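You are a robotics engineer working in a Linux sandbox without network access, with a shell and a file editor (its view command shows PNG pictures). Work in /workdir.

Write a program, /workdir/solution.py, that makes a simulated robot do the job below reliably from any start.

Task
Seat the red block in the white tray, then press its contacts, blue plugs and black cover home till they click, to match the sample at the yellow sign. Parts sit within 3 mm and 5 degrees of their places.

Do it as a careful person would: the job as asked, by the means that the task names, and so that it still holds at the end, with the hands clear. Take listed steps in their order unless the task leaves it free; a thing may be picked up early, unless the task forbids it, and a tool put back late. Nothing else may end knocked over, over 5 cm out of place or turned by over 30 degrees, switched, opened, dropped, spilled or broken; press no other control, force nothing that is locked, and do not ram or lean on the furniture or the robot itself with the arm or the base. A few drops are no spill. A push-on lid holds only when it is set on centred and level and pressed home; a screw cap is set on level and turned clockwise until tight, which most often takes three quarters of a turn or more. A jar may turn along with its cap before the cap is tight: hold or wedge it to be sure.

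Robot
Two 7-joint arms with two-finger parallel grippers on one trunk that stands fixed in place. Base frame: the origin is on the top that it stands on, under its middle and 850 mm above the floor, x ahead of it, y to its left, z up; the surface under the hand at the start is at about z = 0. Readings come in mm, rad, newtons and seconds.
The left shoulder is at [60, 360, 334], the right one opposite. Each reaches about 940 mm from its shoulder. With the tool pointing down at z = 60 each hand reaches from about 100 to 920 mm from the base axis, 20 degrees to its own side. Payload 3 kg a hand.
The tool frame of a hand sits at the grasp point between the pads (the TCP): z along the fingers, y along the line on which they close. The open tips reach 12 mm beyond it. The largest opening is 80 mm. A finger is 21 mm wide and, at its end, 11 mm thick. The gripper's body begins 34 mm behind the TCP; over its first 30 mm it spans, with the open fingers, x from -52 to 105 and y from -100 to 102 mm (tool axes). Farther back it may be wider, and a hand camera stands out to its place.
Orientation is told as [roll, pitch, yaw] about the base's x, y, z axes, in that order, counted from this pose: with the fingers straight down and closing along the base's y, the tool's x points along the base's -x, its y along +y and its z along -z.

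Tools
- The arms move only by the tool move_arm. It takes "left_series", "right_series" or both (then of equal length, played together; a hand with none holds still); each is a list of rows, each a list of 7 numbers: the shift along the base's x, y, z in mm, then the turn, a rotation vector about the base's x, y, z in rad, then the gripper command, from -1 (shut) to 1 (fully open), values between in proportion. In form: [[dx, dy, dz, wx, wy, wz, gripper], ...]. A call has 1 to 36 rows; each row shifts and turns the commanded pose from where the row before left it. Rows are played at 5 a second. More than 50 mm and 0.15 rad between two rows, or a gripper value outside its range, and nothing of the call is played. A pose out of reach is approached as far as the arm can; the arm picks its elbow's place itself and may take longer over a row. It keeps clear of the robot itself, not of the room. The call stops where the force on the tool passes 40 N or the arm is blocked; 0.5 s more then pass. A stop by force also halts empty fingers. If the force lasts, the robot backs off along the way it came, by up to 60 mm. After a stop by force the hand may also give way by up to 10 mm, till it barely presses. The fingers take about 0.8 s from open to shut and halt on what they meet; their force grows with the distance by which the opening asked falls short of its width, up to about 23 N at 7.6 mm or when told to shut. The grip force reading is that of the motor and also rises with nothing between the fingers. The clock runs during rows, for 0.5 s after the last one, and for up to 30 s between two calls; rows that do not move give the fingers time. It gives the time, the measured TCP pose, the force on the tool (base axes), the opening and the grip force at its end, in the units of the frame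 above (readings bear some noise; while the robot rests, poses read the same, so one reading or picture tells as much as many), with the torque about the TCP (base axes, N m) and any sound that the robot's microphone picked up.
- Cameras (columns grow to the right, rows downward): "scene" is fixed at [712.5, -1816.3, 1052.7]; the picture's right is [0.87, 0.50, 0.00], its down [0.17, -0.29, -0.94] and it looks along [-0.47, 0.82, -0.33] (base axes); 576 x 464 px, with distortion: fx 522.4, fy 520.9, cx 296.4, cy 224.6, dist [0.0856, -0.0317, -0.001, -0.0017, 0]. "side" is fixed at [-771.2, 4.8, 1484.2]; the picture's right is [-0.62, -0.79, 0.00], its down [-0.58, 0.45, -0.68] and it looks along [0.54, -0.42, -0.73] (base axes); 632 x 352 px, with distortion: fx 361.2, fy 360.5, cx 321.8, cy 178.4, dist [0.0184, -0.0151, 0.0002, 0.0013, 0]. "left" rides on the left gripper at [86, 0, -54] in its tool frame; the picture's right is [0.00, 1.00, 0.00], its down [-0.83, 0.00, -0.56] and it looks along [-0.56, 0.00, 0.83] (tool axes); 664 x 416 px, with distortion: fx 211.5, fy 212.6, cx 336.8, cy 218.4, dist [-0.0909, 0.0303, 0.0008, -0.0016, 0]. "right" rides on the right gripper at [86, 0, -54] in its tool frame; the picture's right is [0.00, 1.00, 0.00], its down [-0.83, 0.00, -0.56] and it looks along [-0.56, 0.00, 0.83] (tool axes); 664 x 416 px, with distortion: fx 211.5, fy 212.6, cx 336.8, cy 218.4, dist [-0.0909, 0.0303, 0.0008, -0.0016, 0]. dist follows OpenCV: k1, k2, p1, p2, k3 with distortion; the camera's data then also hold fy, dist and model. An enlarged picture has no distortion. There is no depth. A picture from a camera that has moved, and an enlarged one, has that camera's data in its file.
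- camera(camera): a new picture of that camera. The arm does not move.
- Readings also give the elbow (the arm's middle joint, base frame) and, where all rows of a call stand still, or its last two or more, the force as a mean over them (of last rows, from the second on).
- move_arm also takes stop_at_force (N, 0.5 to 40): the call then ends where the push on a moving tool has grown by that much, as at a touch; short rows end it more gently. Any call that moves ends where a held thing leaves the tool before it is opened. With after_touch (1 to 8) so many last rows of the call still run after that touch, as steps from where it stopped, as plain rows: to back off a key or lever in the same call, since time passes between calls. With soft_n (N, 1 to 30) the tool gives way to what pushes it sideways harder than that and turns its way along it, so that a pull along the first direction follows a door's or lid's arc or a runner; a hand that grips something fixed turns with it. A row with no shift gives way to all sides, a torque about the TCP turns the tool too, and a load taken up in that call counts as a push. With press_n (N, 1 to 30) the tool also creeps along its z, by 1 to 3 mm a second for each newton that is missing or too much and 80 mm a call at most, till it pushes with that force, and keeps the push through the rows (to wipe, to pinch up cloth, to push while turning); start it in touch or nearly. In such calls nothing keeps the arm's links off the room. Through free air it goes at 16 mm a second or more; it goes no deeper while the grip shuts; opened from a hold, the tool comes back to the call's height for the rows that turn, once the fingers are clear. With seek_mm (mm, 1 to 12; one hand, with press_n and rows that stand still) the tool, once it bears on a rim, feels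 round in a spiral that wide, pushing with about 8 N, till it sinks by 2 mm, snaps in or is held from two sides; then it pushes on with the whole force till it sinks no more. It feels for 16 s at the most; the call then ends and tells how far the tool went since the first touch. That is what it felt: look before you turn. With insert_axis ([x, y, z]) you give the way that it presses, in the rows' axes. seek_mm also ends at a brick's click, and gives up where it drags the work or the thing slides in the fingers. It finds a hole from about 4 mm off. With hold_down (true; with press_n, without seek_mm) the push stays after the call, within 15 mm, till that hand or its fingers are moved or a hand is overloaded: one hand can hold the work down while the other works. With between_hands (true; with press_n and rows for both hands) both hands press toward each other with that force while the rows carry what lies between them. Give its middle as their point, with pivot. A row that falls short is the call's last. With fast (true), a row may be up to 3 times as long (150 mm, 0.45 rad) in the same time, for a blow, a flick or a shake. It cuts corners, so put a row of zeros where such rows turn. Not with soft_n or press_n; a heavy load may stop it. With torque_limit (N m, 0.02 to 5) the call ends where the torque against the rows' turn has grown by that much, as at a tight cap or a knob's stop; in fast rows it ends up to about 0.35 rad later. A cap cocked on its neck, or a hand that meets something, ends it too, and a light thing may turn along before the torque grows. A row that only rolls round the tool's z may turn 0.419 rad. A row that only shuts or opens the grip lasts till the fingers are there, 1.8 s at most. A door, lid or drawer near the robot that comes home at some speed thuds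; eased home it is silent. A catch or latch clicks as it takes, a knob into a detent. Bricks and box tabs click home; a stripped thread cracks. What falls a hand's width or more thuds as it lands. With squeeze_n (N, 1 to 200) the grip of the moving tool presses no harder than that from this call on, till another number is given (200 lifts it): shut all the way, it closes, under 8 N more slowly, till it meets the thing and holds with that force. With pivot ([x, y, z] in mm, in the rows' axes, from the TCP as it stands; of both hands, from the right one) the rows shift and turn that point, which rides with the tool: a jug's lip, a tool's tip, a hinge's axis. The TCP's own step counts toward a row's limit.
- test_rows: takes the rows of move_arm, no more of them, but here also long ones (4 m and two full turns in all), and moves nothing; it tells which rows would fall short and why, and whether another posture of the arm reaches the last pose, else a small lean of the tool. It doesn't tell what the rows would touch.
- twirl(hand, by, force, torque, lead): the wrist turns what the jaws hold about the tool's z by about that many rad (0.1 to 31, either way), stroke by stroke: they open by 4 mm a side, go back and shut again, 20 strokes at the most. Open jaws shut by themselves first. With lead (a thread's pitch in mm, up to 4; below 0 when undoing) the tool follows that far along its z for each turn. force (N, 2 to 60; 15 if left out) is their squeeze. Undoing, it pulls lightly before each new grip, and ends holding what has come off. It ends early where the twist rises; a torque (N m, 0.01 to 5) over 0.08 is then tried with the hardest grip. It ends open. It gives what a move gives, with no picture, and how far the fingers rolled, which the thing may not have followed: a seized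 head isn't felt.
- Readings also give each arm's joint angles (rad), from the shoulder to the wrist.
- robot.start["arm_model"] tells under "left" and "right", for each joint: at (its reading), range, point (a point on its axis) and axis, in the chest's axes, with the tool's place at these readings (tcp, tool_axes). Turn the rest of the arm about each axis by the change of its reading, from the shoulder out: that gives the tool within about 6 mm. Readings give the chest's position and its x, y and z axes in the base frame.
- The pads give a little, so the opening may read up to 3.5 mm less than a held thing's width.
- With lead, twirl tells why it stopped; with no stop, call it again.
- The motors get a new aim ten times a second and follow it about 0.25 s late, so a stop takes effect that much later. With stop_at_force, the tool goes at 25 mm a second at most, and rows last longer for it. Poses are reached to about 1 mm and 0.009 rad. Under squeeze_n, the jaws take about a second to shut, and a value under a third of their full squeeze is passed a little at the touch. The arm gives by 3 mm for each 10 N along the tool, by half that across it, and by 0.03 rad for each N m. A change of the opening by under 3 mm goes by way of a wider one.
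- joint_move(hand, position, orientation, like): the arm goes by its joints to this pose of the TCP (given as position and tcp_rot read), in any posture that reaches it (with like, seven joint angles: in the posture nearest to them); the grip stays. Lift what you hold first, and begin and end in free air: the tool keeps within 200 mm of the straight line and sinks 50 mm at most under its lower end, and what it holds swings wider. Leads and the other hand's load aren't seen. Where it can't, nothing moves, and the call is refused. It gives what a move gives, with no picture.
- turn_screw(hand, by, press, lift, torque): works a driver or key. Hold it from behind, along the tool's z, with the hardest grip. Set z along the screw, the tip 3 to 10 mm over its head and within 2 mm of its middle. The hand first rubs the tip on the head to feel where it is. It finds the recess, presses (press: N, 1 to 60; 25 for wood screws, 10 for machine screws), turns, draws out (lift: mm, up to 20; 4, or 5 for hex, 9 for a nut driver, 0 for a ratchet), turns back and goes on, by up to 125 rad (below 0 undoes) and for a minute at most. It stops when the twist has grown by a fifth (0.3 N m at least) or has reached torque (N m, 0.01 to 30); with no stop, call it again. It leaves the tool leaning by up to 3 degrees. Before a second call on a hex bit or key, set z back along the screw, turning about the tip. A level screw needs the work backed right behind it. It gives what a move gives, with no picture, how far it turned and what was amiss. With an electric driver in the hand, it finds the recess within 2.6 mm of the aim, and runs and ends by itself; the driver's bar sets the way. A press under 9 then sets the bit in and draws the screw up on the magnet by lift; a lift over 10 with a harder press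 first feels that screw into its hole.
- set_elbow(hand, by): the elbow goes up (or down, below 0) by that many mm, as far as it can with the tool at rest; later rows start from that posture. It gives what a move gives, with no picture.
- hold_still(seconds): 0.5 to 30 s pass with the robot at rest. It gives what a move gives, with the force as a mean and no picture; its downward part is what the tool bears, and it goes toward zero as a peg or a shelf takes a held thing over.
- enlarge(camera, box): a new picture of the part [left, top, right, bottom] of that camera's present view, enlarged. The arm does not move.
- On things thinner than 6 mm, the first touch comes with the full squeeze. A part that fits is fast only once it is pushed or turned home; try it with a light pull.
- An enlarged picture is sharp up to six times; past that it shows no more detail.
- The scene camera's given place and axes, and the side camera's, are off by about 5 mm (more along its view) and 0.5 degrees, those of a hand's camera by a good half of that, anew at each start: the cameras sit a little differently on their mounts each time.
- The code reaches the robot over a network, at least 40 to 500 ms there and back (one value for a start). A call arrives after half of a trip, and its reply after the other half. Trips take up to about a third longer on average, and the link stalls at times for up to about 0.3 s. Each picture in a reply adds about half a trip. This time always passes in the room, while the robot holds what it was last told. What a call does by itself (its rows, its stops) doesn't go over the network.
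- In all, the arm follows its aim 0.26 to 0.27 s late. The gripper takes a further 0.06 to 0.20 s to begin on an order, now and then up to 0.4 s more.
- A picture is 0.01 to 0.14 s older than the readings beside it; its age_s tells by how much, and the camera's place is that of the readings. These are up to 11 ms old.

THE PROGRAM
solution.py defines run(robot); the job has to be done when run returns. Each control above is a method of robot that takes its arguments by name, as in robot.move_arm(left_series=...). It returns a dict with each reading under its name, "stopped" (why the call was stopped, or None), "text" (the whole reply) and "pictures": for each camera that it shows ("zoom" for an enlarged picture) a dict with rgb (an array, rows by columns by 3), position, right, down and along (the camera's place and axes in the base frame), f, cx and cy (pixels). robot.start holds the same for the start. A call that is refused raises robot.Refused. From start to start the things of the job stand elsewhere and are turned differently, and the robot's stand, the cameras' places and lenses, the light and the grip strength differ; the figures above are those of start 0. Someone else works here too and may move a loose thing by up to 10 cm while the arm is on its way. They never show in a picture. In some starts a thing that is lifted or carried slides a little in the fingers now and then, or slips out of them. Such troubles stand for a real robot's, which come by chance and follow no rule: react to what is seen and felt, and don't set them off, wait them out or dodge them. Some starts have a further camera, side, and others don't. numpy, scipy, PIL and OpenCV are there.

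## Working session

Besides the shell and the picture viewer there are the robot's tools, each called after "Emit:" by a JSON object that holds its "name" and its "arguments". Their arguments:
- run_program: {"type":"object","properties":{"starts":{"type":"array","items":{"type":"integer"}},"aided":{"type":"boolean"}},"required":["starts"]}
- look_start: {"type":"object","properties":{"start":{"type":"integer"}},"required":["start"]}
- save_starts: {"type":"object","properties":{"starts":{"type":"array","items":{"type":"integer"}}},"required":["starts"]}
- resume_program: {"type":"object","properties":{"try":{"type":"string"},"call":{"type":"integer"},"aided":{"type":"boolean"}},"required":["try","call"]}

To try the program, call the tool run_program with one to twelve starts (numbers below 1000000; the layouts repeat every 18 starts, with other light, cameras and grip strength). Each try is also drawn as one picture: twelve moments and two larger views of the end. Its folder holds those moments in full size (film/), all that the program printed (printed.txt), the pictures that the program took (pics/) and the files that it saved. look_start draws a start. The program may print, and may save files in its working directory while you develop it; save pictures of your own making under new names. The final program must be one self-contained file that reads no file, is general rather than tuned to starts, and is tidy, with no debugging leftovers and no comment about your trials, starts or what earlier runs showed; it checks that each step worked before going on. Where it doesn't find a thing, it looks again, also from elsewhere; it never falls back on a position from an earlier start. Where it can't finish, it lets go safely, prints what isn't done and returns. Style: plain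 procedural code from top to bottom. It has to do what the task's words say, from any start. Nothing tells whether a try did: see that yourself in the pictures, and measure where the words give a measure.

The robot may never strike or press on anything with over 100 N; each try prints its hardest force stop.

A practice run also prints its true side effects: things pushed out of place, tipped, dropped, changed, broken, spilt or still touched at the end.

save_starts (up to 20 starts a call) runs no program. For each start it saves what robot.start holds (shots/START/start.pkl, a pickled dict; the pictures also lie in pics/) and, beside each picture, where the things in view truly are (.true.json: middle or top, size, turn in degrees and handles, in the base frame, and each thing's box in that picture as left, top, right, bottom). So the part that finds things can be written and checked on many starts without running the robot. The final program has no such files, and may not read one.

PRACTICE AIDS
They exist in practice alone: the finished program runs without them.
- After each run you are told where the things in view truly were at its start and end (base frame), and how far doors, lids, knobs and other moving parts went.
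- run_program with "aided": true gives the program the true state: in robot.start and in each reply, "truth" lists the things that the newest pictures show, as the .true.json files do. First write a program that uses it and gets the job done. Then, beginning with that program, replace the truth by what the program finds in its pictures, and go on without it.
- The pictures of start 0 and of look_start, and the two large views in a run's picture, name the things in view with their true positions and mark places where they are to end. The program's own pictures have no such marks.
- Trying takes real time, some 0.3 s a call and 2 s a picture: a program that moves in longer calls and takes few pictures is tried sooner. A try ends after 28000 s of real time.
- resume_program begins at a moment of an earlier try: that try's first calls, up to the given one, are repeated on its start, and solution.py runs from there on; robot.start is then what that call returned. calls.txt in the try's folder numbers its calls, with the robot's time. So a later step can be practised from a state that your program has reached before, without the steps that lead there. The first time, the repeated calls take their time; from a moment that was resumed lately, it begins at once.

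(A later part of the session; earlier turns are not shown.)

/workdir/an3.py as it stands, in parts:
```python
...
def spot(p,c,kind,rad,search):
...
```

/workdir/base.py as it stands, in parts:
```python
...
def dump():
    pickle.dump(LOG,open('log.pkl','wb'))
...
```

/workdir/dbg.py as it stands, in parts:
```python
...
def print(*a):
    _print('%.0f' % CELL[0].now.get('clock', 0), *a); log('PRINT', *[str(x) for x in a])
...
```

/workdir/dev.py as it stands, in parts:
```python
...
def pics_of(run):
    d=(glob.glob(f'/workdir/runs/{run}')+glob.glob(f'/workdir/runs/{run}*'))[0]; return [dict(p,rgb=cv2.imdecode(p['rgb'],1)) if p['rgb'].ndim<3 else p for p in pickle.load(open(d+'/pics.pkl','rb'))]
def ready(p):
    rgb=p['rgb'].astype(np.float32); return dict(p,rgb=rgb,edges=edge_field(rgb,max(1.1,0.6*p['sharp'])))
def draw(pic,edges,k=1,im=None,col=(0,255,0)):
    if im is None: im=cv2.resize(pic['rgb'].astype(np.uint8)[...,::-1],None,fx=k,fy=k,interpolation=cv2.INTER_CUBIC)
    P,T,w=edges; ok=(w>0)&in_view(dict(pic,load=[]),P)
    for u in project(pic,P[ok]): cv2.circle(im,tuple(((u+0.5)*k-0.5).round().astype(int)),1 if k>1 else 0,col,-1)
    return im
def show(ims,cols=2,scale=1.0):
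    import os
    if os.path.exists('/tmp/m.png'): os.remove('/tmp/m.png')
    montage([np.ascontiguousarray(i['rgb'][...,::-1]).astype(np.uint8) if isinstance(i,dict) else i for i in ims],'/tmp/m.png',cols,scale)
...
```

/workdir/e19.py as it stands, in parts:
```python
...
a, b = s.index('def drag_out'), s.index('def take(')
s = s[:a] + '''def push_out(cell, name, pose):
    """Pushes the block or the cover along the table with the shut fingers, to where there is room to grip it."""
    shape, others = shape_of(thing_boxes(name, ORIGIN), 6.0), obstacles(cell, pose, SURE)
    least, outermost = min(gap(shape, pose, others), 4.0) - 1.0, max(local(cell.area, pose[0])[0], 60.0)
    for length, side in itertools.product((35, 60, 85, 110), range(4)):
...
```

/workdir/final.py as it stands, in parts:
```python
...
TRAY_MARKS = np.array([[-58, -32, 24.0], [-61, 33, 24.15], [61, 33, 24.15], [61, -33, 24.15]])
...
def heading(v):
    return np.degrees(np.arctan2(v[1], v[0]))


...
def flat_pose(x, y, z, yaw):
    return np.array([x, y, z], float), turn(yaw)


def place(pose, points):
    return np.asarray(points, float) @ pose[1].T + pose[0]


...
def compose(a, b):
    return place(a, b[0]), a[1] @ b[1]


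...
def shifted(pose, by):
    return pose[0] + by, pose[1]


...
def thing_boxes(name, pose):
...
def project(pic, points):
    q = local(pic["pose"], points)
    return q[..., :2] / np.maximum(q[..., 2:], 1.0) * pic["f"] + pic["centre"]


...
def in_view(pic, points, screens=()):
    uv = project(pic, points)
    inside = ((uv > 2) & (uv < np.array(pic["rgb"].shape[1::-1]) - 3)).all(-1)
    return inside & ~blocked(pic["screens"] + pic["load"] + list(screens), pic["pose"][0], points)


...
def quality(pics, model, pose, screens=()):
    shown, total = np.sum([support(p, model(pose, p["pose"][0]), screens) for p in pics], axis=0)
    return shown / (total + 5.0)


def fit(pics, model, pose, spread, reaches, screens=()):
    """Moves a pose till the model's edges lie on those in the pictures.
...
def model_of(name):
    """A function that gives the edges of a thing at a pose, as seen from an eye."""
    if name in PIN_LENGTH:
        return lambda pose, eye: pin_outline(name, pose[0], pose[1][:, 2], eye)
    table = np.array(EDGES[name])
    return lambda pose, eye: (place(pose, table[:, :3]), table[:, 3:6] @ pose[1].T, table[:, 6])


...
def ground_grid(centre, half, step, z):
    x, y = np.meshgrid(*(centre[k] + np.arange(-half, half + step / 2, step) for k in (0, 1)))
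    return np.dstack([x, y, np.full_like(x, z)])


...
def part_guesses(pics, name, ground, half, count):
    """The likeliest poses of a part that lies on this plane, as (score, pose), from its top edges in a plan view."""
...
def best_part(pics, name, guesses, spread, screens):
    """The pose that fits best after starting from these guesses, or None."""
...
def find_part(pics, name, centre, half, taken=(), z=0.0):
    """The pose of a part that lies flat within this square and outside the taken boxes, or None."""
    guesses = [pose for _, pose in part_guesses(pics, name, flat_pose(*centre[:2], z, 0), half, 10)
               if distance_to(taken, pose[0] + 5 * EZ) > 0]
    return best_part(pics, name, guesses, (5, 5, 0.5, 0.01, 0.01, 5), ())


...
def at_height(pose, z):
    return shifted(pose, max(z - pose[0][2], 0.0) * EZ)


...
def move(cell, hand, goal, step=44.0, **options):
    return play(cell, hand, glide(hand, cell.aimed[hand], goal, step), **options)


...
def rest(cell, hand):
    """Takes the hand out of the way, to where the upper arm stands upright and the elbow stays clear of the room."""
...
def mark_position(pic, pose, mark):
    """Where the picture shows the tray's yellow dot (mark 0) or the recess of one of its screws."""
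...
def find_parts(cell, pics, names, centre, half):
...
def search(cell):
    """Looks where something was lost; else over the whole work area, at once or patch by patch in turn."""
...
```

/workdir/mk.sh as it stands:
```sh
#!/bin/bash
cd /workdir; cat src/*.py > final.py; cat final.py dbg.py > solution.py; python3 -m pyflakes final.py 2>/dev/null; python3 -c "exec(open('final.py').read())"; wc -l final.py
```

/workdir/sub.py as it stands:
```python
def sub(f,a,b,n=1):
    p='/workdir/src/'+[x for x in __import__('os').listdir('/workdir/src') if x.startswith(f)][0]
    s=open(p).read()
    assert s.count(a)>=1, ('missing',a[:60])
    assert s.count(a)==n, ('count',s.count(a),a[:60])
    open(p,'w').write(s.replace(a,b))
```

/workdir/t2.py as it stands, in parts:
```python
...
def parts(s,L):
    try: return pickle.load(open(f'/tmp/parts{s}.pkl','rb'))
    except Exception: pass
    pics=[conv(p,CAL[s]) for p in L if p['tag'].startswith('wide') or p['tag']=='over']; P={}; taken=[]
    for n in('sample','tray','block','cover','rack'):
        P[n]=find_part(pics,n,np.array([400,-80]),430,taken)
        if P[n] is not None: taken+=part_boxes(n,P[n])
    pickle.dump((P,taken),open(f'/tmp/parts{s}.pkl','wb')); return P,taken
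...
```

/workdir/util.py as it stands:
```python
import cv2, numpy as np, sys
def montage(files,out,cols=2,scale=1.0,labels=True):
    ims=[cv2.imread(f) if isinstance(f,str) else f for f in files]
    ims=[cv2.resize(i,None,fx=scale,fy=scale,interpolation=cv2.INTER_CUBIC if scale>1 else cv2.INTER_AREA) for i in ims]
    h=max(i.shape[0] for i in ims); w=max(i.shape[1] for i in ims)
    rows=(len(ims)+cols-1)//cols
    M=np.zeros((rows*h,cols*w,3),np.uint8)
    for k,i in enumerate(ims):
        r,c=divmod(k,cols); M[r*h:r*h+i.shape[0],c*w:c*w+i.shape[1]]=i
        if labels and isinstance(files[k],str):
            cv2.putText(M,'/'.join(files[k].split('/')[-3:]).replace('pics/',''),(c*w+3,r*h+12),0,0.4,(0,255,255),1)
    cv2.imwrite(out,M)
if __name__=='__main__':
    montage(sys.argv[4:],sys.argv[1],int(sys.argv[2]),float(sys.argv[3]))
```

```bash
cd /workdir && head -60 runs/036_start604/trace.txt | cut -c1-230; echo; grep -n -B22 PRINT runs/036_start5004/trace.txt | head -40 | cut -c1-230; grep -l leant runs/036*/trace.txt
```

```text
   2.6   play l 9  <564.7 568.6 418.5|-22.9 -0.1 -0.4> err [-0.3  3.6 -1.5] F [ 0.2 -0.4 -0.3] w 80.10 e5 [118. 389. 653.] 
   5.4   play r 8  <415.1 -36.5 403.6|45.1 13.9 -0.2> err [ 1.1 -0.2 -0.5] F [-0.1 -0.1  0.4] w 80.00 e9 [  93. -318.  660.] 
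   5.4   photo 0 r settle [ 0.4 -0.1  0.1]
   5.4  find_part [pic0] sample <485.2 22.7 0.0|-143.1 0.0 -0.0> 0.64
   5.4  find_part [pic0] tray <197.5 192.4 0.0|134.5 -0.0 -0.0> 0.58
   5.4  find_part [pic0] block <577.1 -118.7 -0.0|99.4 -0.0 -0.0> 0.84
   5.4   noway r <188.9 237.8 208.5|101.0 15.0 -0.0> strain 0.55 n11 right hand would fall short: row 10, 11 (row 10: the arm would meet the other arm; short by 22.0 mm and 0.052 rad; no clear posture reaches the last pose from he
   5.4 PRINT looking: the tray's marks were not seen well enough to check the camera
  12.8   play r 1  <414.2 -36.3 403.4|45.0 14.0 -0.1> err [ 0.2 -0.  -0.6] F [ 0.  -0.2  0.6] w 80.00 e11 [  91. -317.  655.] 
  12.8   photo 1 r settle [ 0.   0.2 -0. ]
  12.8  find_part [pic1] sample <483.0 21.2 0.0|-143.3 0.0 -0.0> 0.55
  12.8  find_part [pic1] tray <201.1 195.3 -0.0|133.2 0.0 -0.0> 0.57
  12.8  find_part [pic1] block <576.8 -118.5 -0.0|99.4 -0.0 0.0> 0.85
  12.8   noway r <202.3 241.4 208.5|88.7 15.0 -0.0> strain 0.59 n11 right hand would fall short: row 10, 11 (row 10: the arm would meet the other arm; short by 7.0 mm and 0.017 rad; no clear posture reaches the last pose from here
  12.8 PRINT looking: the tray's marks were not seen well enough to check the camera
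  19.6   play r 1  <414.3 -36.3 403.4|45.0 14.0 -0.1> err [ 0.4  0.1 -0.6] F [-0.4 -0.5 -0.4] w 80.00 e11 [  91. -317.  655.] 
  19.6   photo 2 r settle [-0.1  0.1 -0. ]
  19.6  find_part [pic2] sample <483.0 21.3 -0.0|-143.2 0.0 0.0> 0.54
  19.6  find_part [pic2] tray <200.5 195.3 -0.0|132.7 -0.0 -0.0> 0.60
  19.6  find_part [pic2] block <577.0 -118.4 -0.0|99.3 0.0 0.0> 0.84
  19.6   noway r <174.4 233.3 208.5|124.8 15.0 0.0> strain 0.47 n12 right hand would fall short: row 11, 12 (row 11: the arm would meet the other arm; short by 23.0 mm and 0.07 rad; no clear posture reaches the last pose from here
  19.6 PRINT looking: the tray's marks were not seen well enough to check the camera
  26.1   play r 1  <413.4 -36.8 404.5|45.0 14.0 -0.1> err [-0.5 -0.4  0.5] F [-1.6  0.2 -0.4] w 80.00 e15 [  89. -314.  654.] 
  26.1   photo 3 r settle [-0.1  0.2 -0.1]
  26.1  find_part [pic3] sample <482.8 21.4 -0.0|-143.3 0.0 0.0> 0.54
  26.1  find_part [pic3] tray <200.3 195.3 -0.0|132.5 -0.0 -0.0> 0.57
  26.1  find_part [pic3] block <576.8 -118.3 -0.0|99.5 -0.0 -0.0> 0.84
  26.1   noway r <220.2 236.8 208.5|64.8 15.0 0.0> strain 0.59 n10 right hand would fall short: row 10 (row 10: the arm would meet the other arm; short by 4.0 mm and 0.0 rad; no clear posture reaches the last pose from here; it do
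  26.1 PRINT looking: the tray's marks were not seen well enough to check the camera
  32.6   play r 1  <413.4 -36.8 404.4|45.0 14.0 -0.1> err [-0.5 -0.3  0.4] F [ 0.  -0.2 -0.2] w 80.00 e15 [  89. -314.  654.] 
  32.6   photo 4 r settle [-0.   0.2  0. ]
  32.6  find_part [pic4] sample <482.9 21.3 -0.0|-143.3 0.0 0.0> 0.54
  32.6  find_part [pic4] tray <197.6 192.0 0.0|135.3 -0.0 -0.0> 0.57
  32.6  find_part [pic4] block <576.9 -118.3 -0.0|99.5 -0.0 0.0> 0.84
  32.6   noway r <158.3 216.0 208.5|149.0 15.0 0.0> strain 0.31 n15 right hand would fall short: row 14, 15 (row 14: the arm would meet the other arm; short by 22.0 mm and 0.087 rad; no clear posture reaches the last pose from her
  32.6 PRINT looking: the tray's marks were not seen well enough to check the camera
  38.9   play r 1  <413.5 -37.0 404.3|45.1 13.8 0.4> err [-0.3 -0.5  0.3] F [ 0.5 -0.2 -0.3] w 80.00 e10 [  92. -317.  657.] 
  38.9   photo 5 r settle [0.1 0.1 0.1]
  38.9  find_part [pic5] sample <483.0 21.2 0.0|-143.2 0.0 -0.0> 0.54
  38.9  find_part [pic5] tray <197.6 192.1 0.0|134.8 -0.0 -0.0> 0.60
  38.9  find_part [pic5] block <577.0 -118.5 -0.0|99.3 -0.0 0.0> 0.85
  47.0   play r 10  <232.3 221.8 207.6|41.1 15.0 0.2> err [-0.2 -0.3 -0.9] F [ 0.2 -1.1  0.7] w 80.00 e-65 [ 181. -181.  578.] 
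  47.0   photo 6 r settle [ 0.  -0.2 -0. ]
  47.0  find_part [pic6] tray <196.9 192.6 -0.2|134.4 -0.0 0.0> 0.48
  47.0 PRINT looking: the tray's marks were not seen well enough to check the camera
  49.6  elbow -64.69 -> -40.65 [ 157.1 -175.2  584.7] None
  56.1   play r 24  <564.7 -564.0 421.5|23.0 0.1 0.0> err [-0.3  1.   1.5] F [-0.1  0.1  0.3] w 80.00 e-4 [ 117. -388.  655.] 
  56.1 PRINT Not done: the whole job

11-  23.9   play r 13  <406.9 96.7 129.0|105.4 0.0 0.3> err [ 0.1  0.5 -0.7] F [ 0.3  0.3 -0.5] w 80.10 e-65 [ 228. -246.  591.] 
12-  23.9   photo 3 r settle [-0.2  0.3  0.2]
13-  26.0   play r 5  <424.6 114.0 208.7|75.4 14.9 0.1> err [-1.1  0.2  0.1] F [-0.2  0.2 -0.1] w 80.10 e-42 [ 220. -222.  585.] 
14-  26.0   photo 4 r settle [-0.2  0.4  0.1]
15-  26.0  find_part [pic1] tray <413.4 71.9 -2.1|-27.0 0.0 -0.0> 0.95
16-  26.0  find_part [pic2] tray <415.6 72.2 -2.1|-27.0 -0.0 0.0> 0.91
17-  26.0  find_part [pic3] tray <415.0 70.6 -1.9|-27.0 -0.0 -0.0> 0.92
18-  26.0  find_part [pic4] tray <414.2 70.6 -1.4|-27.0 -0.0 -0.0> 0.94
19-  26.0 calib right <0.3 2.2 -0.1|0.2 -0.1 0.1> <414.6 71.8 0.0|-27.2 0.0 0.0>
20-  33.5   play r 19  <565.0 -565.7 419.6|23.1 -0.1 -0.0> err [ 0.  -0.7 -0.4] F [-0.3  0.8  0.3] w 80.10 e-1 [ 118. -385.  655.] 
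21-  39.1   play l 22  <397.0 73.6 157.0|175.7 0.0 -0.1> err [0.5 0.2 0.5] F [-0.1  0.9  0.3] w 80.00 e2 [125. 307. 650.] 
22-  39.1   photo 5 l settle [-0.8  0.2 -0.1]
23-  46.4   play l 27  <434.5 77.4 145.1|15.8 -0.2 -0.1> err [-0.9 -0.  -2.1] F [-0.3  0.5 -0.7] w 80.00 e4 [154. 294. 640.] 
24-  46.4   photo 6 l settle [-0.3  0.   0. ]
25-  50.0   play l 12  <420.6 44.2 126.8|-74.3 0.2 0.0> err [-1.5 -0.1 -1.6] F [ 0.4 -0.2 -0.1] w 80.00 e14 [170. 283. 631.] 
26-  50.0   photo 7 l settle [-0.7 -0.1  0.2]
27-  52.1   play l 5  <402.3 26.2 207.3|-104.3 15.0 -0.1> err [-0.7 -0.6  0.2] F [ 0.1 -1.4 -0.8] w 80.00 e-3 [130. 288. 647.] 
28-  52.1   photo 8 l settle [-0.8 -0.  -0.2]
29-  52.1  find_part [pic5] tray None None
30-  52.1  find_part [pic6] tray <410.6 71.2 3.9|-27.3 -0.0 0.0> 0.89
31-  52.1  find_part [pic7] tray <413.7 75.9 -1.1|-27.1 0.0 0.0> 0.62
32-  52.1  find_part [pic8] tray <416.3 72.8 3.3|-27.2 -0.0 -0.0> 0.82
33:  52.1 PRINT checking the left camera: the tray's marks were not seen well enough to check the camera
--
57-  90.4  find_part [pic13,pic14,pic15,pic16] tray <415.2 70.7 -1.3|-27.3 -0.0 0.0> 0.94
58-  90.4  find_part [pic13,pic14,pic15,pic16] block <562.8 -61.5 -0.2|-141.7 -0.0 -0.0> 0.75
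59-  90.4  find_part [pic13,pic14,pic15,pic16] cover <307.3 226.5 -1.7|124.9 0.0 0.0> 0.74
60-  90.4  find_part [pic13,pic14,pic15,pic16] rack <356.4 -25.0 -0.3|134.6 0.0 0.0> 0.70
61-  90.4  find_pins [pic13,pic14,pic15,pic16] b[207.1  88.5  18.8   0.9]:0.72 g[321.1 -94.5  20.9   0.6]:0.70 b[253.5   2.9  18.7   0.2]:0.69 g[253.9  98.7  20.9   1.1]:0.66 s[413.1 -81.6  24.4   1.6]:0.56 s[ 477.4 -161.8   21.  
62-  90.4 == seat_block real 276 cpu 48
63- 122.4   play r 5  <518.1 -22.5 148.6|45.5 -0.1 -0.2> err [0.9 0.2 1.7] F [ 0.2 -0.2 -0.6] w 80.10 e-35 [ 226. -281.  604.] 
64- 122.4   photo 17 r settle [-0.4  0.3 -0.1]
65- 125.0   play r 7  <623.2 -65.3 146.9|90.6 0.3 0.0> err [ 0.1 -0.2  0. ] F [-0.9  0.8 -0.3] w 80.10 e-60 [ 285. -310.  565.] 
66- 125.0   photo 18 r settle [-0.   0.3  0.1]
67- 125.0  best_part [pic17,pic18] block <563.1 -59.7 0.0|-141.6 -0.0 -0.0> 0.78
68- 125.0  find_pins [pic17,pic18] s[526.3 -45.6  20.8   3.1]:0.15 s[623.1  -4.2   1.9  93.3]:0.15
69- 134.3   play r 10  <563.3 -59.9 62.4|38.6 0.1 -0.1> err [ 0.2 -0.2  0.4] F [-0.3 -0.9  0.3] w 68.00 e-44 [ 285. -277.  556.] 
70- 134.3  grasp block <563.1 -59.7 0.0|-141.6 -0.0 -0.0> [right,<563.1 -59.7 22.5|38.4 0.0 0.0>] 68
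71- 134.3   photo 19 r settle [-0.3 -0.1 -0.3]
72- 137.2   play r 5 4.0 <562.9 -59.7 22.3|38.6 0.1 -0.1> err [-0.4  0.1 -0.2] F [-0.1  0.5  0.3] w 68.00 e-44 [ 299. -268.  534.] 
```

```bash
cd /workdir && cat > y6.py <<'E'
from dev import *
P=pics_of('036_start604'); Q=pics_of('036_start5004')
p=ready(P[0]); im=draw(p,model_of('sample')(flat_pose(485.2,22.7,0,-143.1),None),k=2); im=draw(p,model_of('tray')(flat_pose(197.5,192.4,0,134.5),None),k=2,im=im,col=(0,0,255))
show([im],1); cv2.imwrite('/tmp/a.png',im)
show([Q[5],Q[6],Q[7],Q[8]])
E
python3 y6.py
```

```text
(no output)
```

View /tmp/a.png

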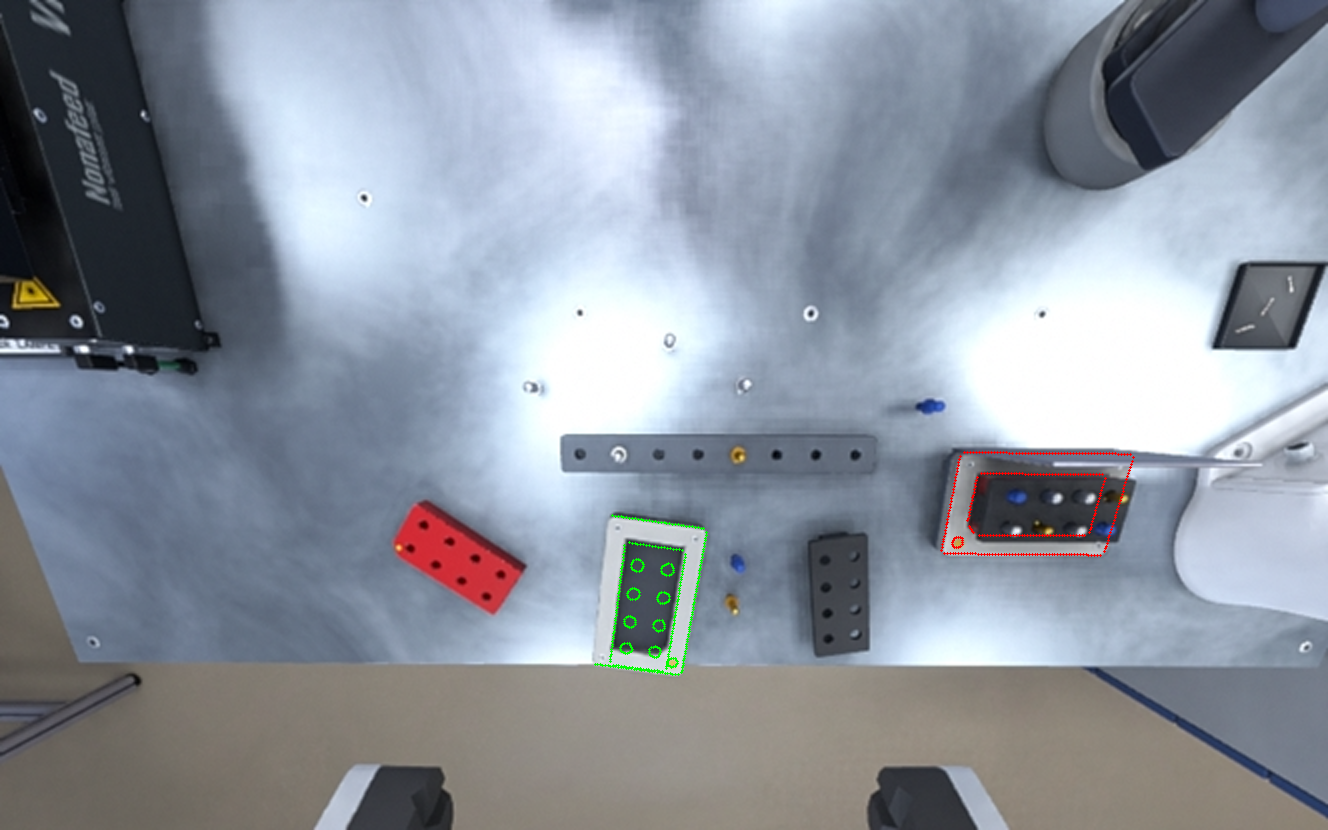

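View /tmp/m.png

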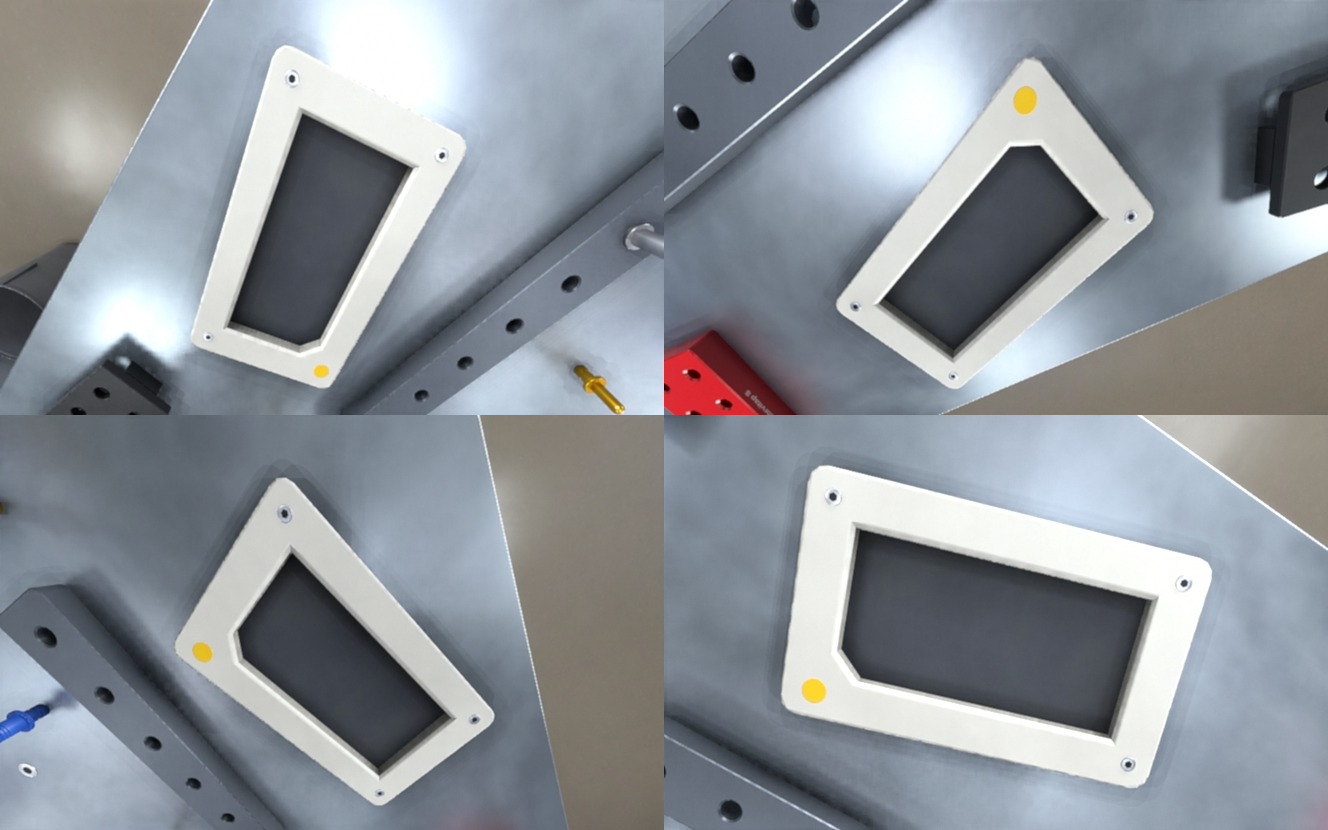

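```bash
cd /workdir && cat > y7.py <<'E'
from dev import *
import re,os
from multiprocessing import Pool
def job(d):
    T=open(d+'/trace.txt').read()
    try: P=pics_of(os.path.basename(d))
    except Exception: return None
    if not P or 'sharp' not in P[0] or 'pose' not in P[0]: return None
    p=ready(P[0]); c=np.array([400,-50,0.]); out=[d]
    for a,b in (('sample','tray'),('tray','sample')):
        A=find_part([p],a,c,430); B=find_part([p],b,c,430,thing_boxes(a,A) if A is not None else ())
        r={a:A,b:B}
        out.append({k:(None if v is None else (v[0][:2].round(),round(float(quality([p],model_of(k),v)),2))) for k,v in r.items()})
    return out
if __name__=='__main__':
    ds=[d for d in sorted(glob.glob('runs/03[0-6]_*')+glob.glob('runs/02[5-7]_*')) if os.path.exists(d+'/pics.pkl')]
    print(len(ds))
    with Pool(2) as pool:
        for r in pool.imap(job,ds):
            if r: print(r[0][5:],*['%s %s'%(k,r[i][k]) for i in (1,2) for k in ('sample','tray')],flush=True)
E
OMP_NUM_THREADS=1 timeout 570 python3 y7.py > /tmp/y7.txt; sed 's/array//g' /tmp/y7.txt | cut -c1-170 | head -100
```

```text
84
025_start216 sample (([195., 185.]), 0.68) tray (([411.,  67.]), 0.93) sample (([195., 185.]), 0.68) tray (([411.,  67.]), 0.93)
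025_start220 sample (([277.,  92.]), 0.69) tray (([ 349., -231.]), 0.9) sample (([277.,  92.]), 0.69) tray (([ 349., -231.]), 0.9)
025_start225 sample (([233., 222.]), 0.63) tray (([466.,  74.]), 0.92) sample (([233., 222.]), 0.63) tray (([466.,  74.]), 0.92)
025_start226 sample (([195., 188.]), 0.64) tray (([482.,  21.]), 0.93) sample (([195., 188.]), 0.64) tray (([482.,  21.]), 0.93)
025_start227 sample (([205., 186.]), 0.68) tray (([439.,  61.]), 0.94) sample (([205., 186.]), 0.68) tray (([439.,  61.]), 0.94)
025_start228 sample (([196., 191.]), 0.66) tray (([467.,  35.]), 0.87) sample (([196., 191.]), 0.66) tray (([467.,  35.]), 0.87)
025_start229 sample (([195., 188.]), 0.72) tray (([447.,  42.]), 0.93) sample (([195., 188.]), 0.72) tray (([447.,  42.]), 0.93)
025_start230 sample (([196., 191.]), 0.63) tray (([465.,  42.]), 0.91) sample (([196., 191.]), 0.63) tray (([465.,  42.]), 0.91)
025_start231 sample (([193., 191.]), 0.7) tray (([455.,  50.]), 0.91) sample (([193., 191.]), 0.7) tray (([455.,  50.]), 0.91)
025_start232 sample (([229., 227.]), 0.65) tray (([481.,  66.]), 0.93) sample (([229., 227.]), 0.65) tray (([481.,  66.]), 0.93)
025_start233 sample (([201., 120.]), 0.7) tray (([471., -67.]), 0.85) sample (([201., 120.]), 0.7) tray (([471., -67.]), 0.85)
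025_start238 sample (([271.,  93.]), 0.74) tray (([ 348., -236.]), 0.92) sample (([271.,  93.]), 0.74) tray (([ 348., -236.]), 0.92)
026_start288 sample (([199., 190.]), 0.66) tray (([416.,  71.]), 0.94) sample (([199., 190.]), 0.66) tray (([416.,  71.]), 0.94)
026_start289 sample (([200., 188.]), 0.62) tray (([492.,  -5.]), 0.93) sample (([200., 188.]), 0.62) tray (([492.,  -5.]), 0.93)
026_start290 sample (([203., 189.]), 0.67) tray (([451.,  43.]), 0.88) sample (([203., 189.]), 0.67) tray (([451.,  43.]), 0.88)
026_start291 sample (([201., 188.]), 0.72) tray (([451.,  60.]), 0.92) sample (([201., 188.]), 0.72) tray (([451.,  60.]), 0.92)
026_start292 sample (([274.,  90.]), 0.7) tray (([ 352., -237.]), 0.94) sample (([274.,  90.]), 0.7) tray (([ 352., -237.]), 0.94)
026_start293 sample (([199., 186.]), 0.62) tray (([463.,  58.]), 0.86) sample (([199., 186.]), 0.62) tray (([463.,  58.]), 0.86)
026_start294 sample (([198., 193.]), 0.7) tray (([435.,  28.]), 0.93) sample (([198., 193.]), 0.7) tray (([435.,  28.]), 0.93)
026_start295 sample (([231., 154.]), 0.64) tray (([521., -23.]), 0.89) sample (([231., 154.]), 0.64) tray (([521., -23.]), 0.89)
026_start296 sample (([230., 232.]), 0.67) tray (([497.,  76.]), 0.87) sample (([230., 232.]), 0.67) tray (([497.,  76.]), 0.87)
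026_start298 sample (([194., 188.]), 0.68) tray (([484.,  20.]), 0.9) sample (([194., 188.]), 0.68) tray (([484.,  20.]), 0.9)
026_start303 sample (([198., 186.]), 0.66) tray (([453.,  49.]), 0.9) sample (([198., 186.]), 0.66) tray (([453.,  49.]), 0.9)
026_start304 sample (([233., 223.]), 0.61) tray (([481.,  66.]), 0.89) sample (([233., 223.]), 0.61) tray (([481.,  66.]), 0.89)
027_start360 sample (([197., 191.]), 0.64) tray (([416.,  71.]), 0.92) sample (([197., 191.]), 0.64) tray (([416.,  71.]), 0.92)
027_start364 sample (([273.,  94.]), 0.66) tray (([ 349., -233.]), 0.94) sample (([273.,  94.]), 0.66) tray (([ 349., -233.]), 0.94)
027_start369 sample (([238., 223.]), 0.72) tray (([472.,  72.]), 0.92) sample (([238., 223.]), 0.72) tray (([472.,  72.]), 0.92)
027_start371 sample (([203., 192.]), 0.69) tray (([437.,  65.]), 0.94) sample (([203., 192.]), 0.69) tray (([437.,  65.]), 0.94)
027_start372 sample (([201., 187.]), 0.72) tray (([471.,  31.]), 0.88) sample (([201., 187.]), 0.72) tray (([471.,  31.]), 0.88)
027_start373 sample (([196., 194.]), 0.69) tray (([449.,  46.]), 0.92) sample (([196., 194.]), 0.69) tray (([449.,  46.]), 0.92)
027_start374 sample (([204., 188.]), 0.66) tray (([465.,  42.]), 0.9) sample (([204., 188.]), 0.66) tray (([465.,  42.]), 0.9)
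027_start375 sample (([201., 192.]), 0.72) tray (([457.,  54.]), 0.91) sample (([201., 192.]), 0.72) tray (([457.,  54.]), 0.91)
027_start377 sample (([202., 117.]), 0.7) tray (([478., -72.]), 0.89) sample (([202., 117.]), 0.7) tray (([478., -72.]), 0.89)
027_start382 sample (([278.,  93.]), 0.69) tray (([ 353., -232.]), 0.91) sample (([278.,  93.]), 0.69) tray (([ 353., -232.]), 0.91)
027_start393 sample (([196., 196.]), 0.68) tray (([455.,  57.]), 0.91) sample (([196., 196.]), 0.68) tray (([455.,  57.]), 0.91)
027_start400 sample (([271.,  90.]), 0.71) tray (([ 349., -235.]), 0.93) sample (([271.,  90.]), 0.71) tray (([ 349., -235.]), 0.93)
030_start364 sample (([273.,  94.]), 0.65) tray (([ 349., -232.]), 0.94) sample (([273.,  94.]), 0.65) tray (([ 349., -232.]), 0.94)
030_start375 sample (([200., 192.]), 0.72) tray (([456.,  53.]), 0.9) sample (([200., 192.]), 0.72) tray (([456.,  53.]), 0.9)
030_start9 sample (([229., 220.]), 0.68) tray (([464.,  72.]), 0.92) sample (([229., 220.]), 0.68) tray (([464.,  72.]), 0.92)
031_start2 sample (([205., 186.]), 0.65) tray (([453.,  42.]), 0.88) sample (([205., 186.]), 0.65) tray (([453.,  42.]), 0.88)
031_start364 sample (([273.,  94.]), 0.66) tray (([ 349., -233.]), 0.94) sample (([273.,  94.]), 0.66) tray (([ 349., -233.]), 0.94)
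031_start375 sample (([200., 192.]), 0.72) tray (([456.,  53.]), 0.9) sample (([200., 192.]), 0.72) tray (([456.,  53.]), 0.9)
031_start9 sample (([228., 220.]), 0.68) tray (([464.,  72.]), 0.92) sample (([228., 220.]), 0.68) tray (([464.,  72.]), 0.92)
032_start371 sample (([203., 193.]), 0.68) tray (([437.,  65.]), 0.94) sample (([203., 193.]), 0.68) tray (([437.,  65.]), 0.94)
032_start401 sample (([204., 189.]), 0.63) tray (([465.,  63.]), 0.89) sample (([204., 189.]), 0.63) tray (([465.,  63.]), 0.89)
032_start402 sample (([194., 189.]), 0.65) tray (([429.,  26.]), 0.92) sample (([194., 189.]), 0.65) tray (([429.,  26.]), 0.92)
032_start403 sample (([230., 155.]), 0.65) tray (([523., -25.]), 0.92) sample (([230., 155.]), 0.65) tray (([523., -25.]), 0.92)
032_start404 sample (([232., 214.]), 0.65) tray (([496.,  62.]), 0.87) sample (([232., 214.]), 0.65) tray (([496.,  62.]), 0.87)
032_start405 sample (([231., 223.]), 0.67) tray (([466.,  74.]), 0.89) sample (([231., 223.]), 0.67) tray (([466.,  74.]), 0.89)
032_start406 sample (([202., 191.]), 0.76) tray (([488.,  23.]), 0.9) sample (([202., 191.]), 0.76) tray (([488.,  23.]), 0.9)
032_start407 sample (([195., 190.]), 0.69) tray (([430.,  62.]), 0.92) sample (([195., 190.]), 0.69) tray (([430.,  62.]), 0.92)
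032_start408 sample (([192., 190.]), 0.72) tray (([464.,  34.]), 0.89) sample (([192., 190.]), 0.72) tray (([464.,  34.]), 0.89)
032_start409 sample (([195., 189.]), 0.73) tray (([450.,  43.]), 0.9) sample (([195., 189.]), 0.73) tray (([450.,  43.]), 0.9)
032_start418 sample (([274.,  93.]), 0.73) tray (([ 349., -235.]), 0.93) sample (([274.,  93.]), 0.73) tray (([ 349., -235.]), 0.93)
032_start429 sample (([201., 192.]), 0.65) tray (([457.,  52.]), 0.92) sample (([201., 192.]), 0.65) tray (([457.,  52.]), 0.92)
033_start0 sample (([198., 185.]), 0.66) tray (([414.,  67.]), 0.94) sample (([198., 185.]), 0.66) tray (([414.,  67.]), 0.94)
033_start203 sample (([197., 186.]), 0.74) tray (([464.,  56.]), 0.88) sample (([197., 186.]), 0.74) tray (([464.,  56.]), 0.88)
033_start226 sample (([195., 188.]), 0.68) tray (([482.,  21.]), 0.92) sample (([195., 188.]), 0.68) tray (([482.,  21.]), 0.92)
033_start230 sample (([197., 190.]), 0.63) tray (([465.,  42.]), 0.91) sample (([197., 190.]), 0.63) tray (([465.,  42.]), 0.91)
033_start371 sample (([203., 192.]), 0.63) tray (([437.,  65.]), 0.94) sample (([203., 192.]), 0.63) tray (([437.,  65.]), 0.94)
033_start401 sample (([205., 189.]), 0.6) tray (([465.,  62.]), 0.9) sample (([205., 189.]), 0.6) tray (([465.,  62.]), 0.9)
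033_start406 sample (([203., 191.]), 0.76) tray (([489.,  23.]), 0.89) sample (([203., 191.]), 0.76) tray (([489.,  23.]), 0.89)
033_start418 sample (([274.,  93.]), 0.73) tray (([ 349., -235.]), 0.93) sample (([274.,  93.]), 0.73) tray (([ 349., -235.]), 0.93)
034_start1010 sample (([197., 187.]), 0.74) tray (([449.,  41.]), 0.9) sample (([197., 187.]), 0.74) tray (([449.,  41.]), 0.9)
034_start1021 sample (([199., 191.]), 0.65) tray (([452.,  46.]), 0.9) sample (([199., 191.]), 0.65) tray (([452.,  46.]), 0.9)
034_start1032 sample (([200., 191.]), 0.7) tray (([437.,  29.]), 0.93) sample (([200., 191.]), 0.7) tray (([437.,  29.]), 0.93)
034_start1043 sample (([197., 118.]), 0.74) tray (([470., -68.]), 0.88) sample (([197., 118.]), 0.74) tray (([470., -68.]), 0.88)
034_start1054 sample (([199., 184.]), 0.68) tray (([487.,  17.]), 0.88) sample (([199., 184.]), 0.68) tray (([487.,  17.]), 0.88)
034_start1065 sample (([202., 192.]), 0.71) tray (([452.,  64.]), 0.93) sample (([202., 192.]), 0.71) tray (([452.,  64.]), 0.93)
034_start1076 sample (([200., 190.]), 0.64) tray (([468.,  42.]), 0.91) sample (([200., 190.]), 0.64) tray (([468.,  42.]), 0.91)
034_start1087 sample (([234., 152.]), 0.65) tray (([524., -27.]), 0.9) sample (([234., 152.]), 0.65) tray (([524., -27.]), 0.9)
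034_start1098 sample (([199., 190.]), 0.7) tray (([418.,  69.]), 0.94) sample (([199., 190.]), 0.7) tray (([418.,  69.]), 0.94)
034_start1109 sample (([199., 186.]), 0.69) tray (([433.,  58.]), 0.93) sample (([199., 186.]), 0.69) tray (([433.,  58.]), 0.93)
034_start1120 sample (([275.,  90.]), 0.68) tray (([ 351., -237.]), 0.95) sample (([275.,  90.]), 0.68) tray (([ 351., -237.]), 0.95)
034_start1131 sample (([193., 191.]), 0.67) tray (([456.,  51.]), 0.93) sample (([193., 191.]), 0.67) tray (([456.,  51.]), 0.93)
036_start5001 sample (([196., 187.]), 0.68) tray (([454.,  50.]), 0.88) sample (([196., 187.]), 0.68) tray (([454.,  50.]), 0.88)
036_start5004 sample (([197., 189.]), 0.65) tray (([414.,  70.]), 0.95) sample (([197., 189.]), 0.65) tray (([414.,  70.]), 0.95)
036_start601 sample (([233., 149.]), 0.69) tray (([523., -27.]), 0.91) sample (([233., 149.]), 0.69) tray (([523., -27.]), 0.91)
036_start602 sample (([235., 226.]), 0.64) tray (([499.,  70.]), 0.87) sample (([235., 226.]), 0.64) tray (([499.,  70.]), 0.87)
036_start603 sample (([236., 219.]), 0.64) tray (([469.,  71.]), 0.85) sample (([236., 219.]), 0.64) tray (([469.,  71.]), 0.85)
036_start604 sample (([485.,  23.]), 0.64) tray (([197., 192.]), 0.58) sample (([198., 193.]), 0.64) tray (([486.,  23.]), 0.9)
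036_start605 sample (([202., 190.]), 0.6) tray (([435.,  65.]), 0.92) sample (([202., 190.]), 0.6) tray (([435.,  65.]), 0.92)
036_start606 sample (([201., 185.]), 0.67) tray (([468.,  32.]), 0.9) sample (([201., 185.]), 0.67) tray (([468.,  32.]), 0.9)
036_start607 sample (([201., 185.]), 0.61) tray (([451.,  42.]), 0.86) sample (([201., 185.]), 0.61) tray (([451.,  42.]), 0.86)
```

```bash
cd /workdir && cat > y8.py <<'E'
from dev import *
import re,os
from multiprocessing import Pool
M=model_of('tray')
def old(pic,c,taken):
    t=find_part([pic],'tray',c,110,taken)
    return t and fit([pic],M,t,(3,3,5,1,1,2),(1.5,1,.7))
def new(pic,c,taken):
    g=[p for z in (-9,0,9) for _,p in part_guesses([pic],'tray',flat_pose(*c[:2],z,0),110,3)]
    return best_part([pic],'tray',g,(5,5,5,1,1,5),())
def new2(pic,c,taken):
    g=[p for z in (-12,-6,0,6,12) for _,p in part_guesses([pic],'tray',flat_pose(*c[:2],z,0),110,2)]
    return best_part([pic],'tray',g,(5,5,5,1,1,5),())
def job(d):
    out=[]; T=open(d+'/trace.txt').read().split('\n'); P=pics_of(os.path.basename(d)); rng=np.random.default_rng(int(d.split('start')[1]))
    for k in [i for i,l in enumerate(T) if 'calib right' in l or ('calib left' in l and '036' in d)]:
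        ids=[int(l.split()[2]) for l in T[:k] if ' photo ' in l][-4:]
        if d.endswith('036_start5004') and 'left' in T[k]: ids+=[5,6,7,8]
        m=re.search(r'calib \w+ <(.*?)\|(.*?)> <(.*?)\|(.*?)>',T[k])
        corr=(np.array(m[1].split(),float),Rotation.from_euler('ZYX',np.array(m[2].split(),float),degrees=True).as_matrix())
        tr=flat_pose(*np.array(m[3].split(),float),float(m[4].split()[0])); c=place(tr,[0,0,24])
        for i in ids:
            p=ready(P[i]); good=dict(p,pose=compose(p['given'],corr)); uv=project(good,place(tr,TRAY_MARKS))
            for t in range(2):
                q=dict(p,pose=compose(good['pose'],(rng.normal(0,1,3)*[3.5,3.5,7],Rotation.from_rotvec(rng.normal(0,.45,3),degrees=True).as_matrix()))) if t else p
                r=[]
                for f in (old,new,new2):
                    t0=time.time(); tray=f(q,c,()); n=0; s=0
                    if tray is not None:
                        s=quality([q],M,tray)
                        for mk in np.flatnonzero(in_view(q,place(tray,TRAY_MARKS))):
                            n+=np.linalg.norm(mark_position(q,tray,mk)-uv[mk])/p['sharp']<0.8
                    r+=[n,time.time()-t0,s]
                out.append((d,i,t,*r))
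    return out
if __name__=='__main__':
    ds=sorted(glob.glob('runs/036_*')+glob.glob('runs/034_*'))
    with Pool(2) as pool: R=sum(pool.map(job,ds,1),[])
    A=np.array([r[2:] for r in R],float); pickle.dump(R,open('/tmp/y8.pkl','wb'))
    for name,sel in (('real',A[:,0]==0),('synth',A[:,0]>0)):
        print(name,sel.sum())
        for k in (1,4,7): print('   marks %.2f  <3: %d  time %.2f'%(A[sel,k].mean(),(A[sel,k]<3).sum(),A[sel,k+1].mean()),np.percentile(A[sel,k+2],[0,2,10,50]))
E
OMP_NUM_THREADS=1 timeout 575 python3 y8.py; grep -h "find_part .*,.* tray" runs/03[2-6]*/trace.txt | awk '{print $NF}' | sort -n | head -5 | tr '\n' ' '
```

```text
real 116
   marks 3.86  <3: 5  time 0.60 [0.   0.63 0.88 0.92]
   marks 3.99  <3: 0  time 0.86 [0.87 0.87 0.9  0.92]
   marks 3.99  <3: 0  time 1.23 [0.87 0.87 0.9  0.92]
synth 116
   marks 3.59  <3: 16  time 0.60 [0.   0.   0.69 0.91]
   marks 3.97  <3: 1  time 0.87 [0.83 0.87 0.89 0.92]
   marks 3.99  <3: 0  time 1.21 [0.87 0.87 0.9  0.92]
0.88 0.91 0.92 0.92 0.92 
```

```bash
cd /workdir && cat > p4.py <<'E'
from sub import sub
sub('e','''        tray = find_part([pic], "tray", centre, 110, thing_boxes("sample", cell.parts["sample"]))
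        if tray is not None:
            cell.parts["tray"] = tray
            tray = fit([pic], model_of("tray"), tray, (3, 3, 5, 1, 1, 2), (1.5, 1, 0.7))
''','''        guesses = [pose for z in range(-12, 13, 6)
                   for _, pose in part_guesses([pic], "tray", flat_pose(*centre[:2], z, 0), 110, 2)]
        tray = best_part([pic], "tray", guesses, (5, 5, 5, 1, 1, 5), ())
        if tray is not None:
            cell.parts["tray"] = flat_pose(*tray[0][:2], 0, heading(tray[1][:, 0]))
''')
sub('b','''    """The pose that fits best after starting from these guesses, or None."""
    model, best, best_pose = model_of(name), 0.4, None
''','''    """The pose that fits best after starting from these guesses, or None.

    The tray has to fit especially well, since the sample stands in one like it.
    """
    model, best, best_pose = model_of(name), 0.7 if name == "tray" else 0.4, None
''')
sub('e','''    """Finds the sample, the tray and the block from high above the table."""
    rest(cell, "left")
    wanted = ("sample", "tray", "block")
''','''    """Finds the tray, the sample and the block from high above the table, and checks the right camera."""
    rest(cell, "left")
    wanted = ("tray", "sample", "block")
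''')
sub('e','''            find_parts(cell, [pic], wanted, spot[0], 430)
''','''            cell.parts.pop("sample", None)
            find_parts(cell, [pic], wanted, spot[0], 430)
''')
E
python3 p4.py; ./mk.sh
cat > y9.py <<'E'
from dev import *
import re,os
from multiprocessing import Pool
def job(d):
    P=pics_of(os.path.basename(d)); p=ready(P[0]); c=np.array([400,-50,0.])
    t=find_part([p],'tray',c,430); s=find_part([p],'sample',c,430,thing_boxes('tray',t)); b=find_part([p],'block',c,430,thing_boxes('tray',t)+thing_boxes('sample',s))
    M=model_of('tray'); q=max(quality([p],M,fit([p],M,shifted(s,by),(5,5,.5,.01,.01,5),(3,2,1,1.5,1,.7))) for by in ground_grid((0,0),4,4,0.).reshape(-1,3))
    return q,quality([p],model_of('sample'),s),quality([p],model_of('block'),b)
if __name__=='__main__':
    with Pool(2) as pool: A=np.array(pool.map(job,sorted(glob.glob('runs/03[246]_*'))))
    print('tray model on sample, sample, block'); print(np.percentile(A,[0,10,50,90,100],axis=0))
E
OMP_NUM_THREADS=1 timeout 500 python3 y9.py
```

```text
1709 final.pymultiprocessing.pool.RemoteTraceback: 
"""
Traceback (most recent call last):
  File "/workdir/y9.py", line 8, in job
    return q,quality([p],model_of('sample'),s),quality([p],model_of('block'),b)
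                                               ~~~~~~~^^^^^^^^^^^^^^^^^^^^^^^^^
  File "src", line 266, in quality
  File "src", line 349, in <lambda>
  File "src", line 83, in place
TypeError: 'NoneType' object is not subscriptable
"""

The above exception was the direct cause of the following exception:

Traceback (most recent call last):
  File "/workdir/y9.py", line 10, in <module>
    with Pool(2) as pool: A=np.array(pool.map(job,sorted(glob.glob('runs/03[246]_*'))))
                                     ~~~~~~~~^^^^^^^^^^^^^^^^^^^^^^^^^^^^^^^^^^^^^^^^^
TypeError: 'NoneType' object is not subscriptable
```

```bash
cd /workdir && sed -i "s/quality(\[p\],model_of('block'),b)/quality([p],model_of('block'),b) if b else print(d) or 0/" y9.py && OMP_NUM_THREADS=1 timeout 500 python3 y9.py; for d in runs/03[246]_*; do echo -n "$(sed '/calib right/q' $d/trace.txt | grep -c ' photo ') "; done
```

```text
runs/032_start418
runs/034_start1120
tray model on sample, sample, block
[[0.44 0.6  0.  ]
 [0.46 0.64 0.72]
 [0.58 0.67 0.81]
 [0.63 0.73 0.86]
 [0.76 0.76 0.87]]
5 5 5 5 5 5 5 5 5 5 7 5 5 5 5 5 5 5 5 5 5 5 7 5 5 5 5 5 5 7 5 5 5 
```

```bash
cd /workdir && cat > p5.py <<'E'
from sub import sub
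sub('e','''    rest(cell, "left")
    wanted = ("tray", "sample", "block")
    for x, y, yaw in ((400, -50, 45), (400, 150, 45), (450, -300, 0), (550, -50, 20), (330, -100, 90)):
''','''    rest(cell, "left")
    move(cell, "right", at_height(cell.aimed["right"], 300.0))
    cell.parts.clear()
    wanted = ("tray", "sample", "block")
    spots = [(400, -50, 45), (450, -300, 0), (400, 150, 45), (550, -50, 20), (330, -100, 90)]
    for x, y, yaw in np.roll(spots, cell.checks["right"], axis=0):
''')
sub('e','''            cell.parts.pop("sample", None)
            find_parts(cell, [pic], wanted, spot[0], 430)
''','''            find_parts(cell, [pic], ["tray"], spot[0], 430)
            if "tray" in cell.parts:
                find_parts(cell, [pic], ["sample", "block"], spot[0], 430)
''')
E
python3 p5.py; ./mk.sh; sed -n '/^def get_bearings/,/^def overlook/p' final.py; grep -h "find_part \[pic[0-2]\]" runs/034_start1120/trace.txt runs/036_start603/trace.txt | head -20; for d in runs/036*; do echo $d $(grep -c . $d/trace.txt) $(grep 'calib left' $d/trace.txt | cut -c1-100); done
```

```text
1713 final.py
def get_bearings(cell):
    """Finds the tray, the sample and the block from high above the table, and checks the right camera."""
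    rest(cell, "left")
    move(cell, "right", at_height(cell.aimed["right"], 300.0))
    cell.parts.clear()
    wanted = ("tray", "sample", "block")
    spots = [(400, -50, 45), (450, -300, 0), (400, 150, 45), (550, -50, 20), (330, -100, 90)]
    for x, y, yaw in np.roll(spots, cell.checks["right"], axis=0):
        spot = flat_pose(x, y, 0, yaw)
        view = view_pose(cell, "right", spot[0], yaw, 14, 480)
        for pic in look_from(cell, "right", [view], around(spot, 260, 470, 0, 0), 1):
            find_parts(cell, [pic], ["tray"], spot[0], 430)
            if "tray" in cell.parts:
                find_parts(cell, [pic], ["sample", "block"], spot[0], 430)
        if all(name in cell.parts for name in wanted):
            cell.area = work_area(cell)
            cell.outskirts = outskirts(cell)
            return calibrate(cell, "right")
    raise Trouble("not found: " + ", ".join(name for name in wanted if name not in cell.parts))


def overlook(cell, area, half, height, count):
   8.0  find_part [pic0] sample <275.3 90.2 0.1|89.6 0.0 -0.0> 0.68
   8.0  find_part [pic0] tray <350.7 -237.2 0.0|167.2 -0.0 0.0> 0.95
   8.0  find_part [pic0] block None None
  14.5  find_part [pic1] sample <274.6 90.6 -0.0|89.8 0.0 -0.0> 0.76
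  14.5  find_part [pic1] tray <350.6 -238.8 0.0|167.0 0.0 -0.0> 0.91
  14.5  find_part [pic1] block None None
  22.5  find_part [pic2] sample <274.0 89.8 0.0|89.8 0.0 -0.0> 0.69
  22.5  find_part [pic2] tray <348.0 -236.1 -0.1|167.4 0.0 0.0> 0.94
  22.5  find_part [pic2] block <342.7 -452.0 -0.0|77.3 -0.0 -0.0> 0.65
   5.7  find_part [pic0] sample <235.6 218.5 -0.0|135.8 0.0 -0.0> 0.64
   5.7  find_part [pic0] tray <468.8 71.0 -0.1|145.9 -0.0 0.0> 0.85
   5.7  find_part [pic0] block <569.5 -37.8 -0.0|-135.5 -0.0 0.0> 0.76
  29.1  find_part [pic1] tray <470.6 73.3 -5.2|146.0 -0.0 0.0> 0.92
  29.1  find_part [pic2] tray <466.5 75.1 -5.3|145.9 0.0 -0.0> 0.89
runs/036_start5001 80 49.1 calib left <-1.9 0.9 7.7|-0.1 0.1 -0.5> <455.7 52.4 0.0|139.6 0.0 0.0>
runs/036_start5004 120 70.8 calib left <-0.1 -1.1 8.0|-0.0 -0.2 -0.1> <414.1 71.5 0.0|-27.2 0.0 0.0>
runs/036_start601 79 56.2 calib left <-1.3 -2.5 2.4|0.0 0.3 -0.3> <524.1 -22.4 0.0|122.0 0.0 0.0>
runs/036_start602 80 49.9 calib left <-0.2 -1.5 0.7|0.0 -0.4 -0.2> <498.7 72.2 0.0|134.5 0.0 0.0>
runs/036_start603 80 57.7 calib left <1.2 -1.7 2.2|0.1 0.2 -0.0> <469.2 75.0 0.0|145.8 0.0 0.0>
runs/036_start604 48
runs/036_start605 80 56.9 calib left <1.0 -0.2 3.4|-0.2 0.0 0.0> <431.9 62.7 0.0|-63.9 0.0 0.0>
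runs/036_start606 100 51.1 calib left <-1.5 0.1 6.7|-0.2 -0.3 -0.1> <467.2 36.4 0.0|139.0 0.0 0.0>
runs/036_start607 78 47.2 calib left <-0.8 -2.3 2.9|0.2 0.2 -0.5> <450.8 44.5 0.0|-38.2 0.0 0.0>
```

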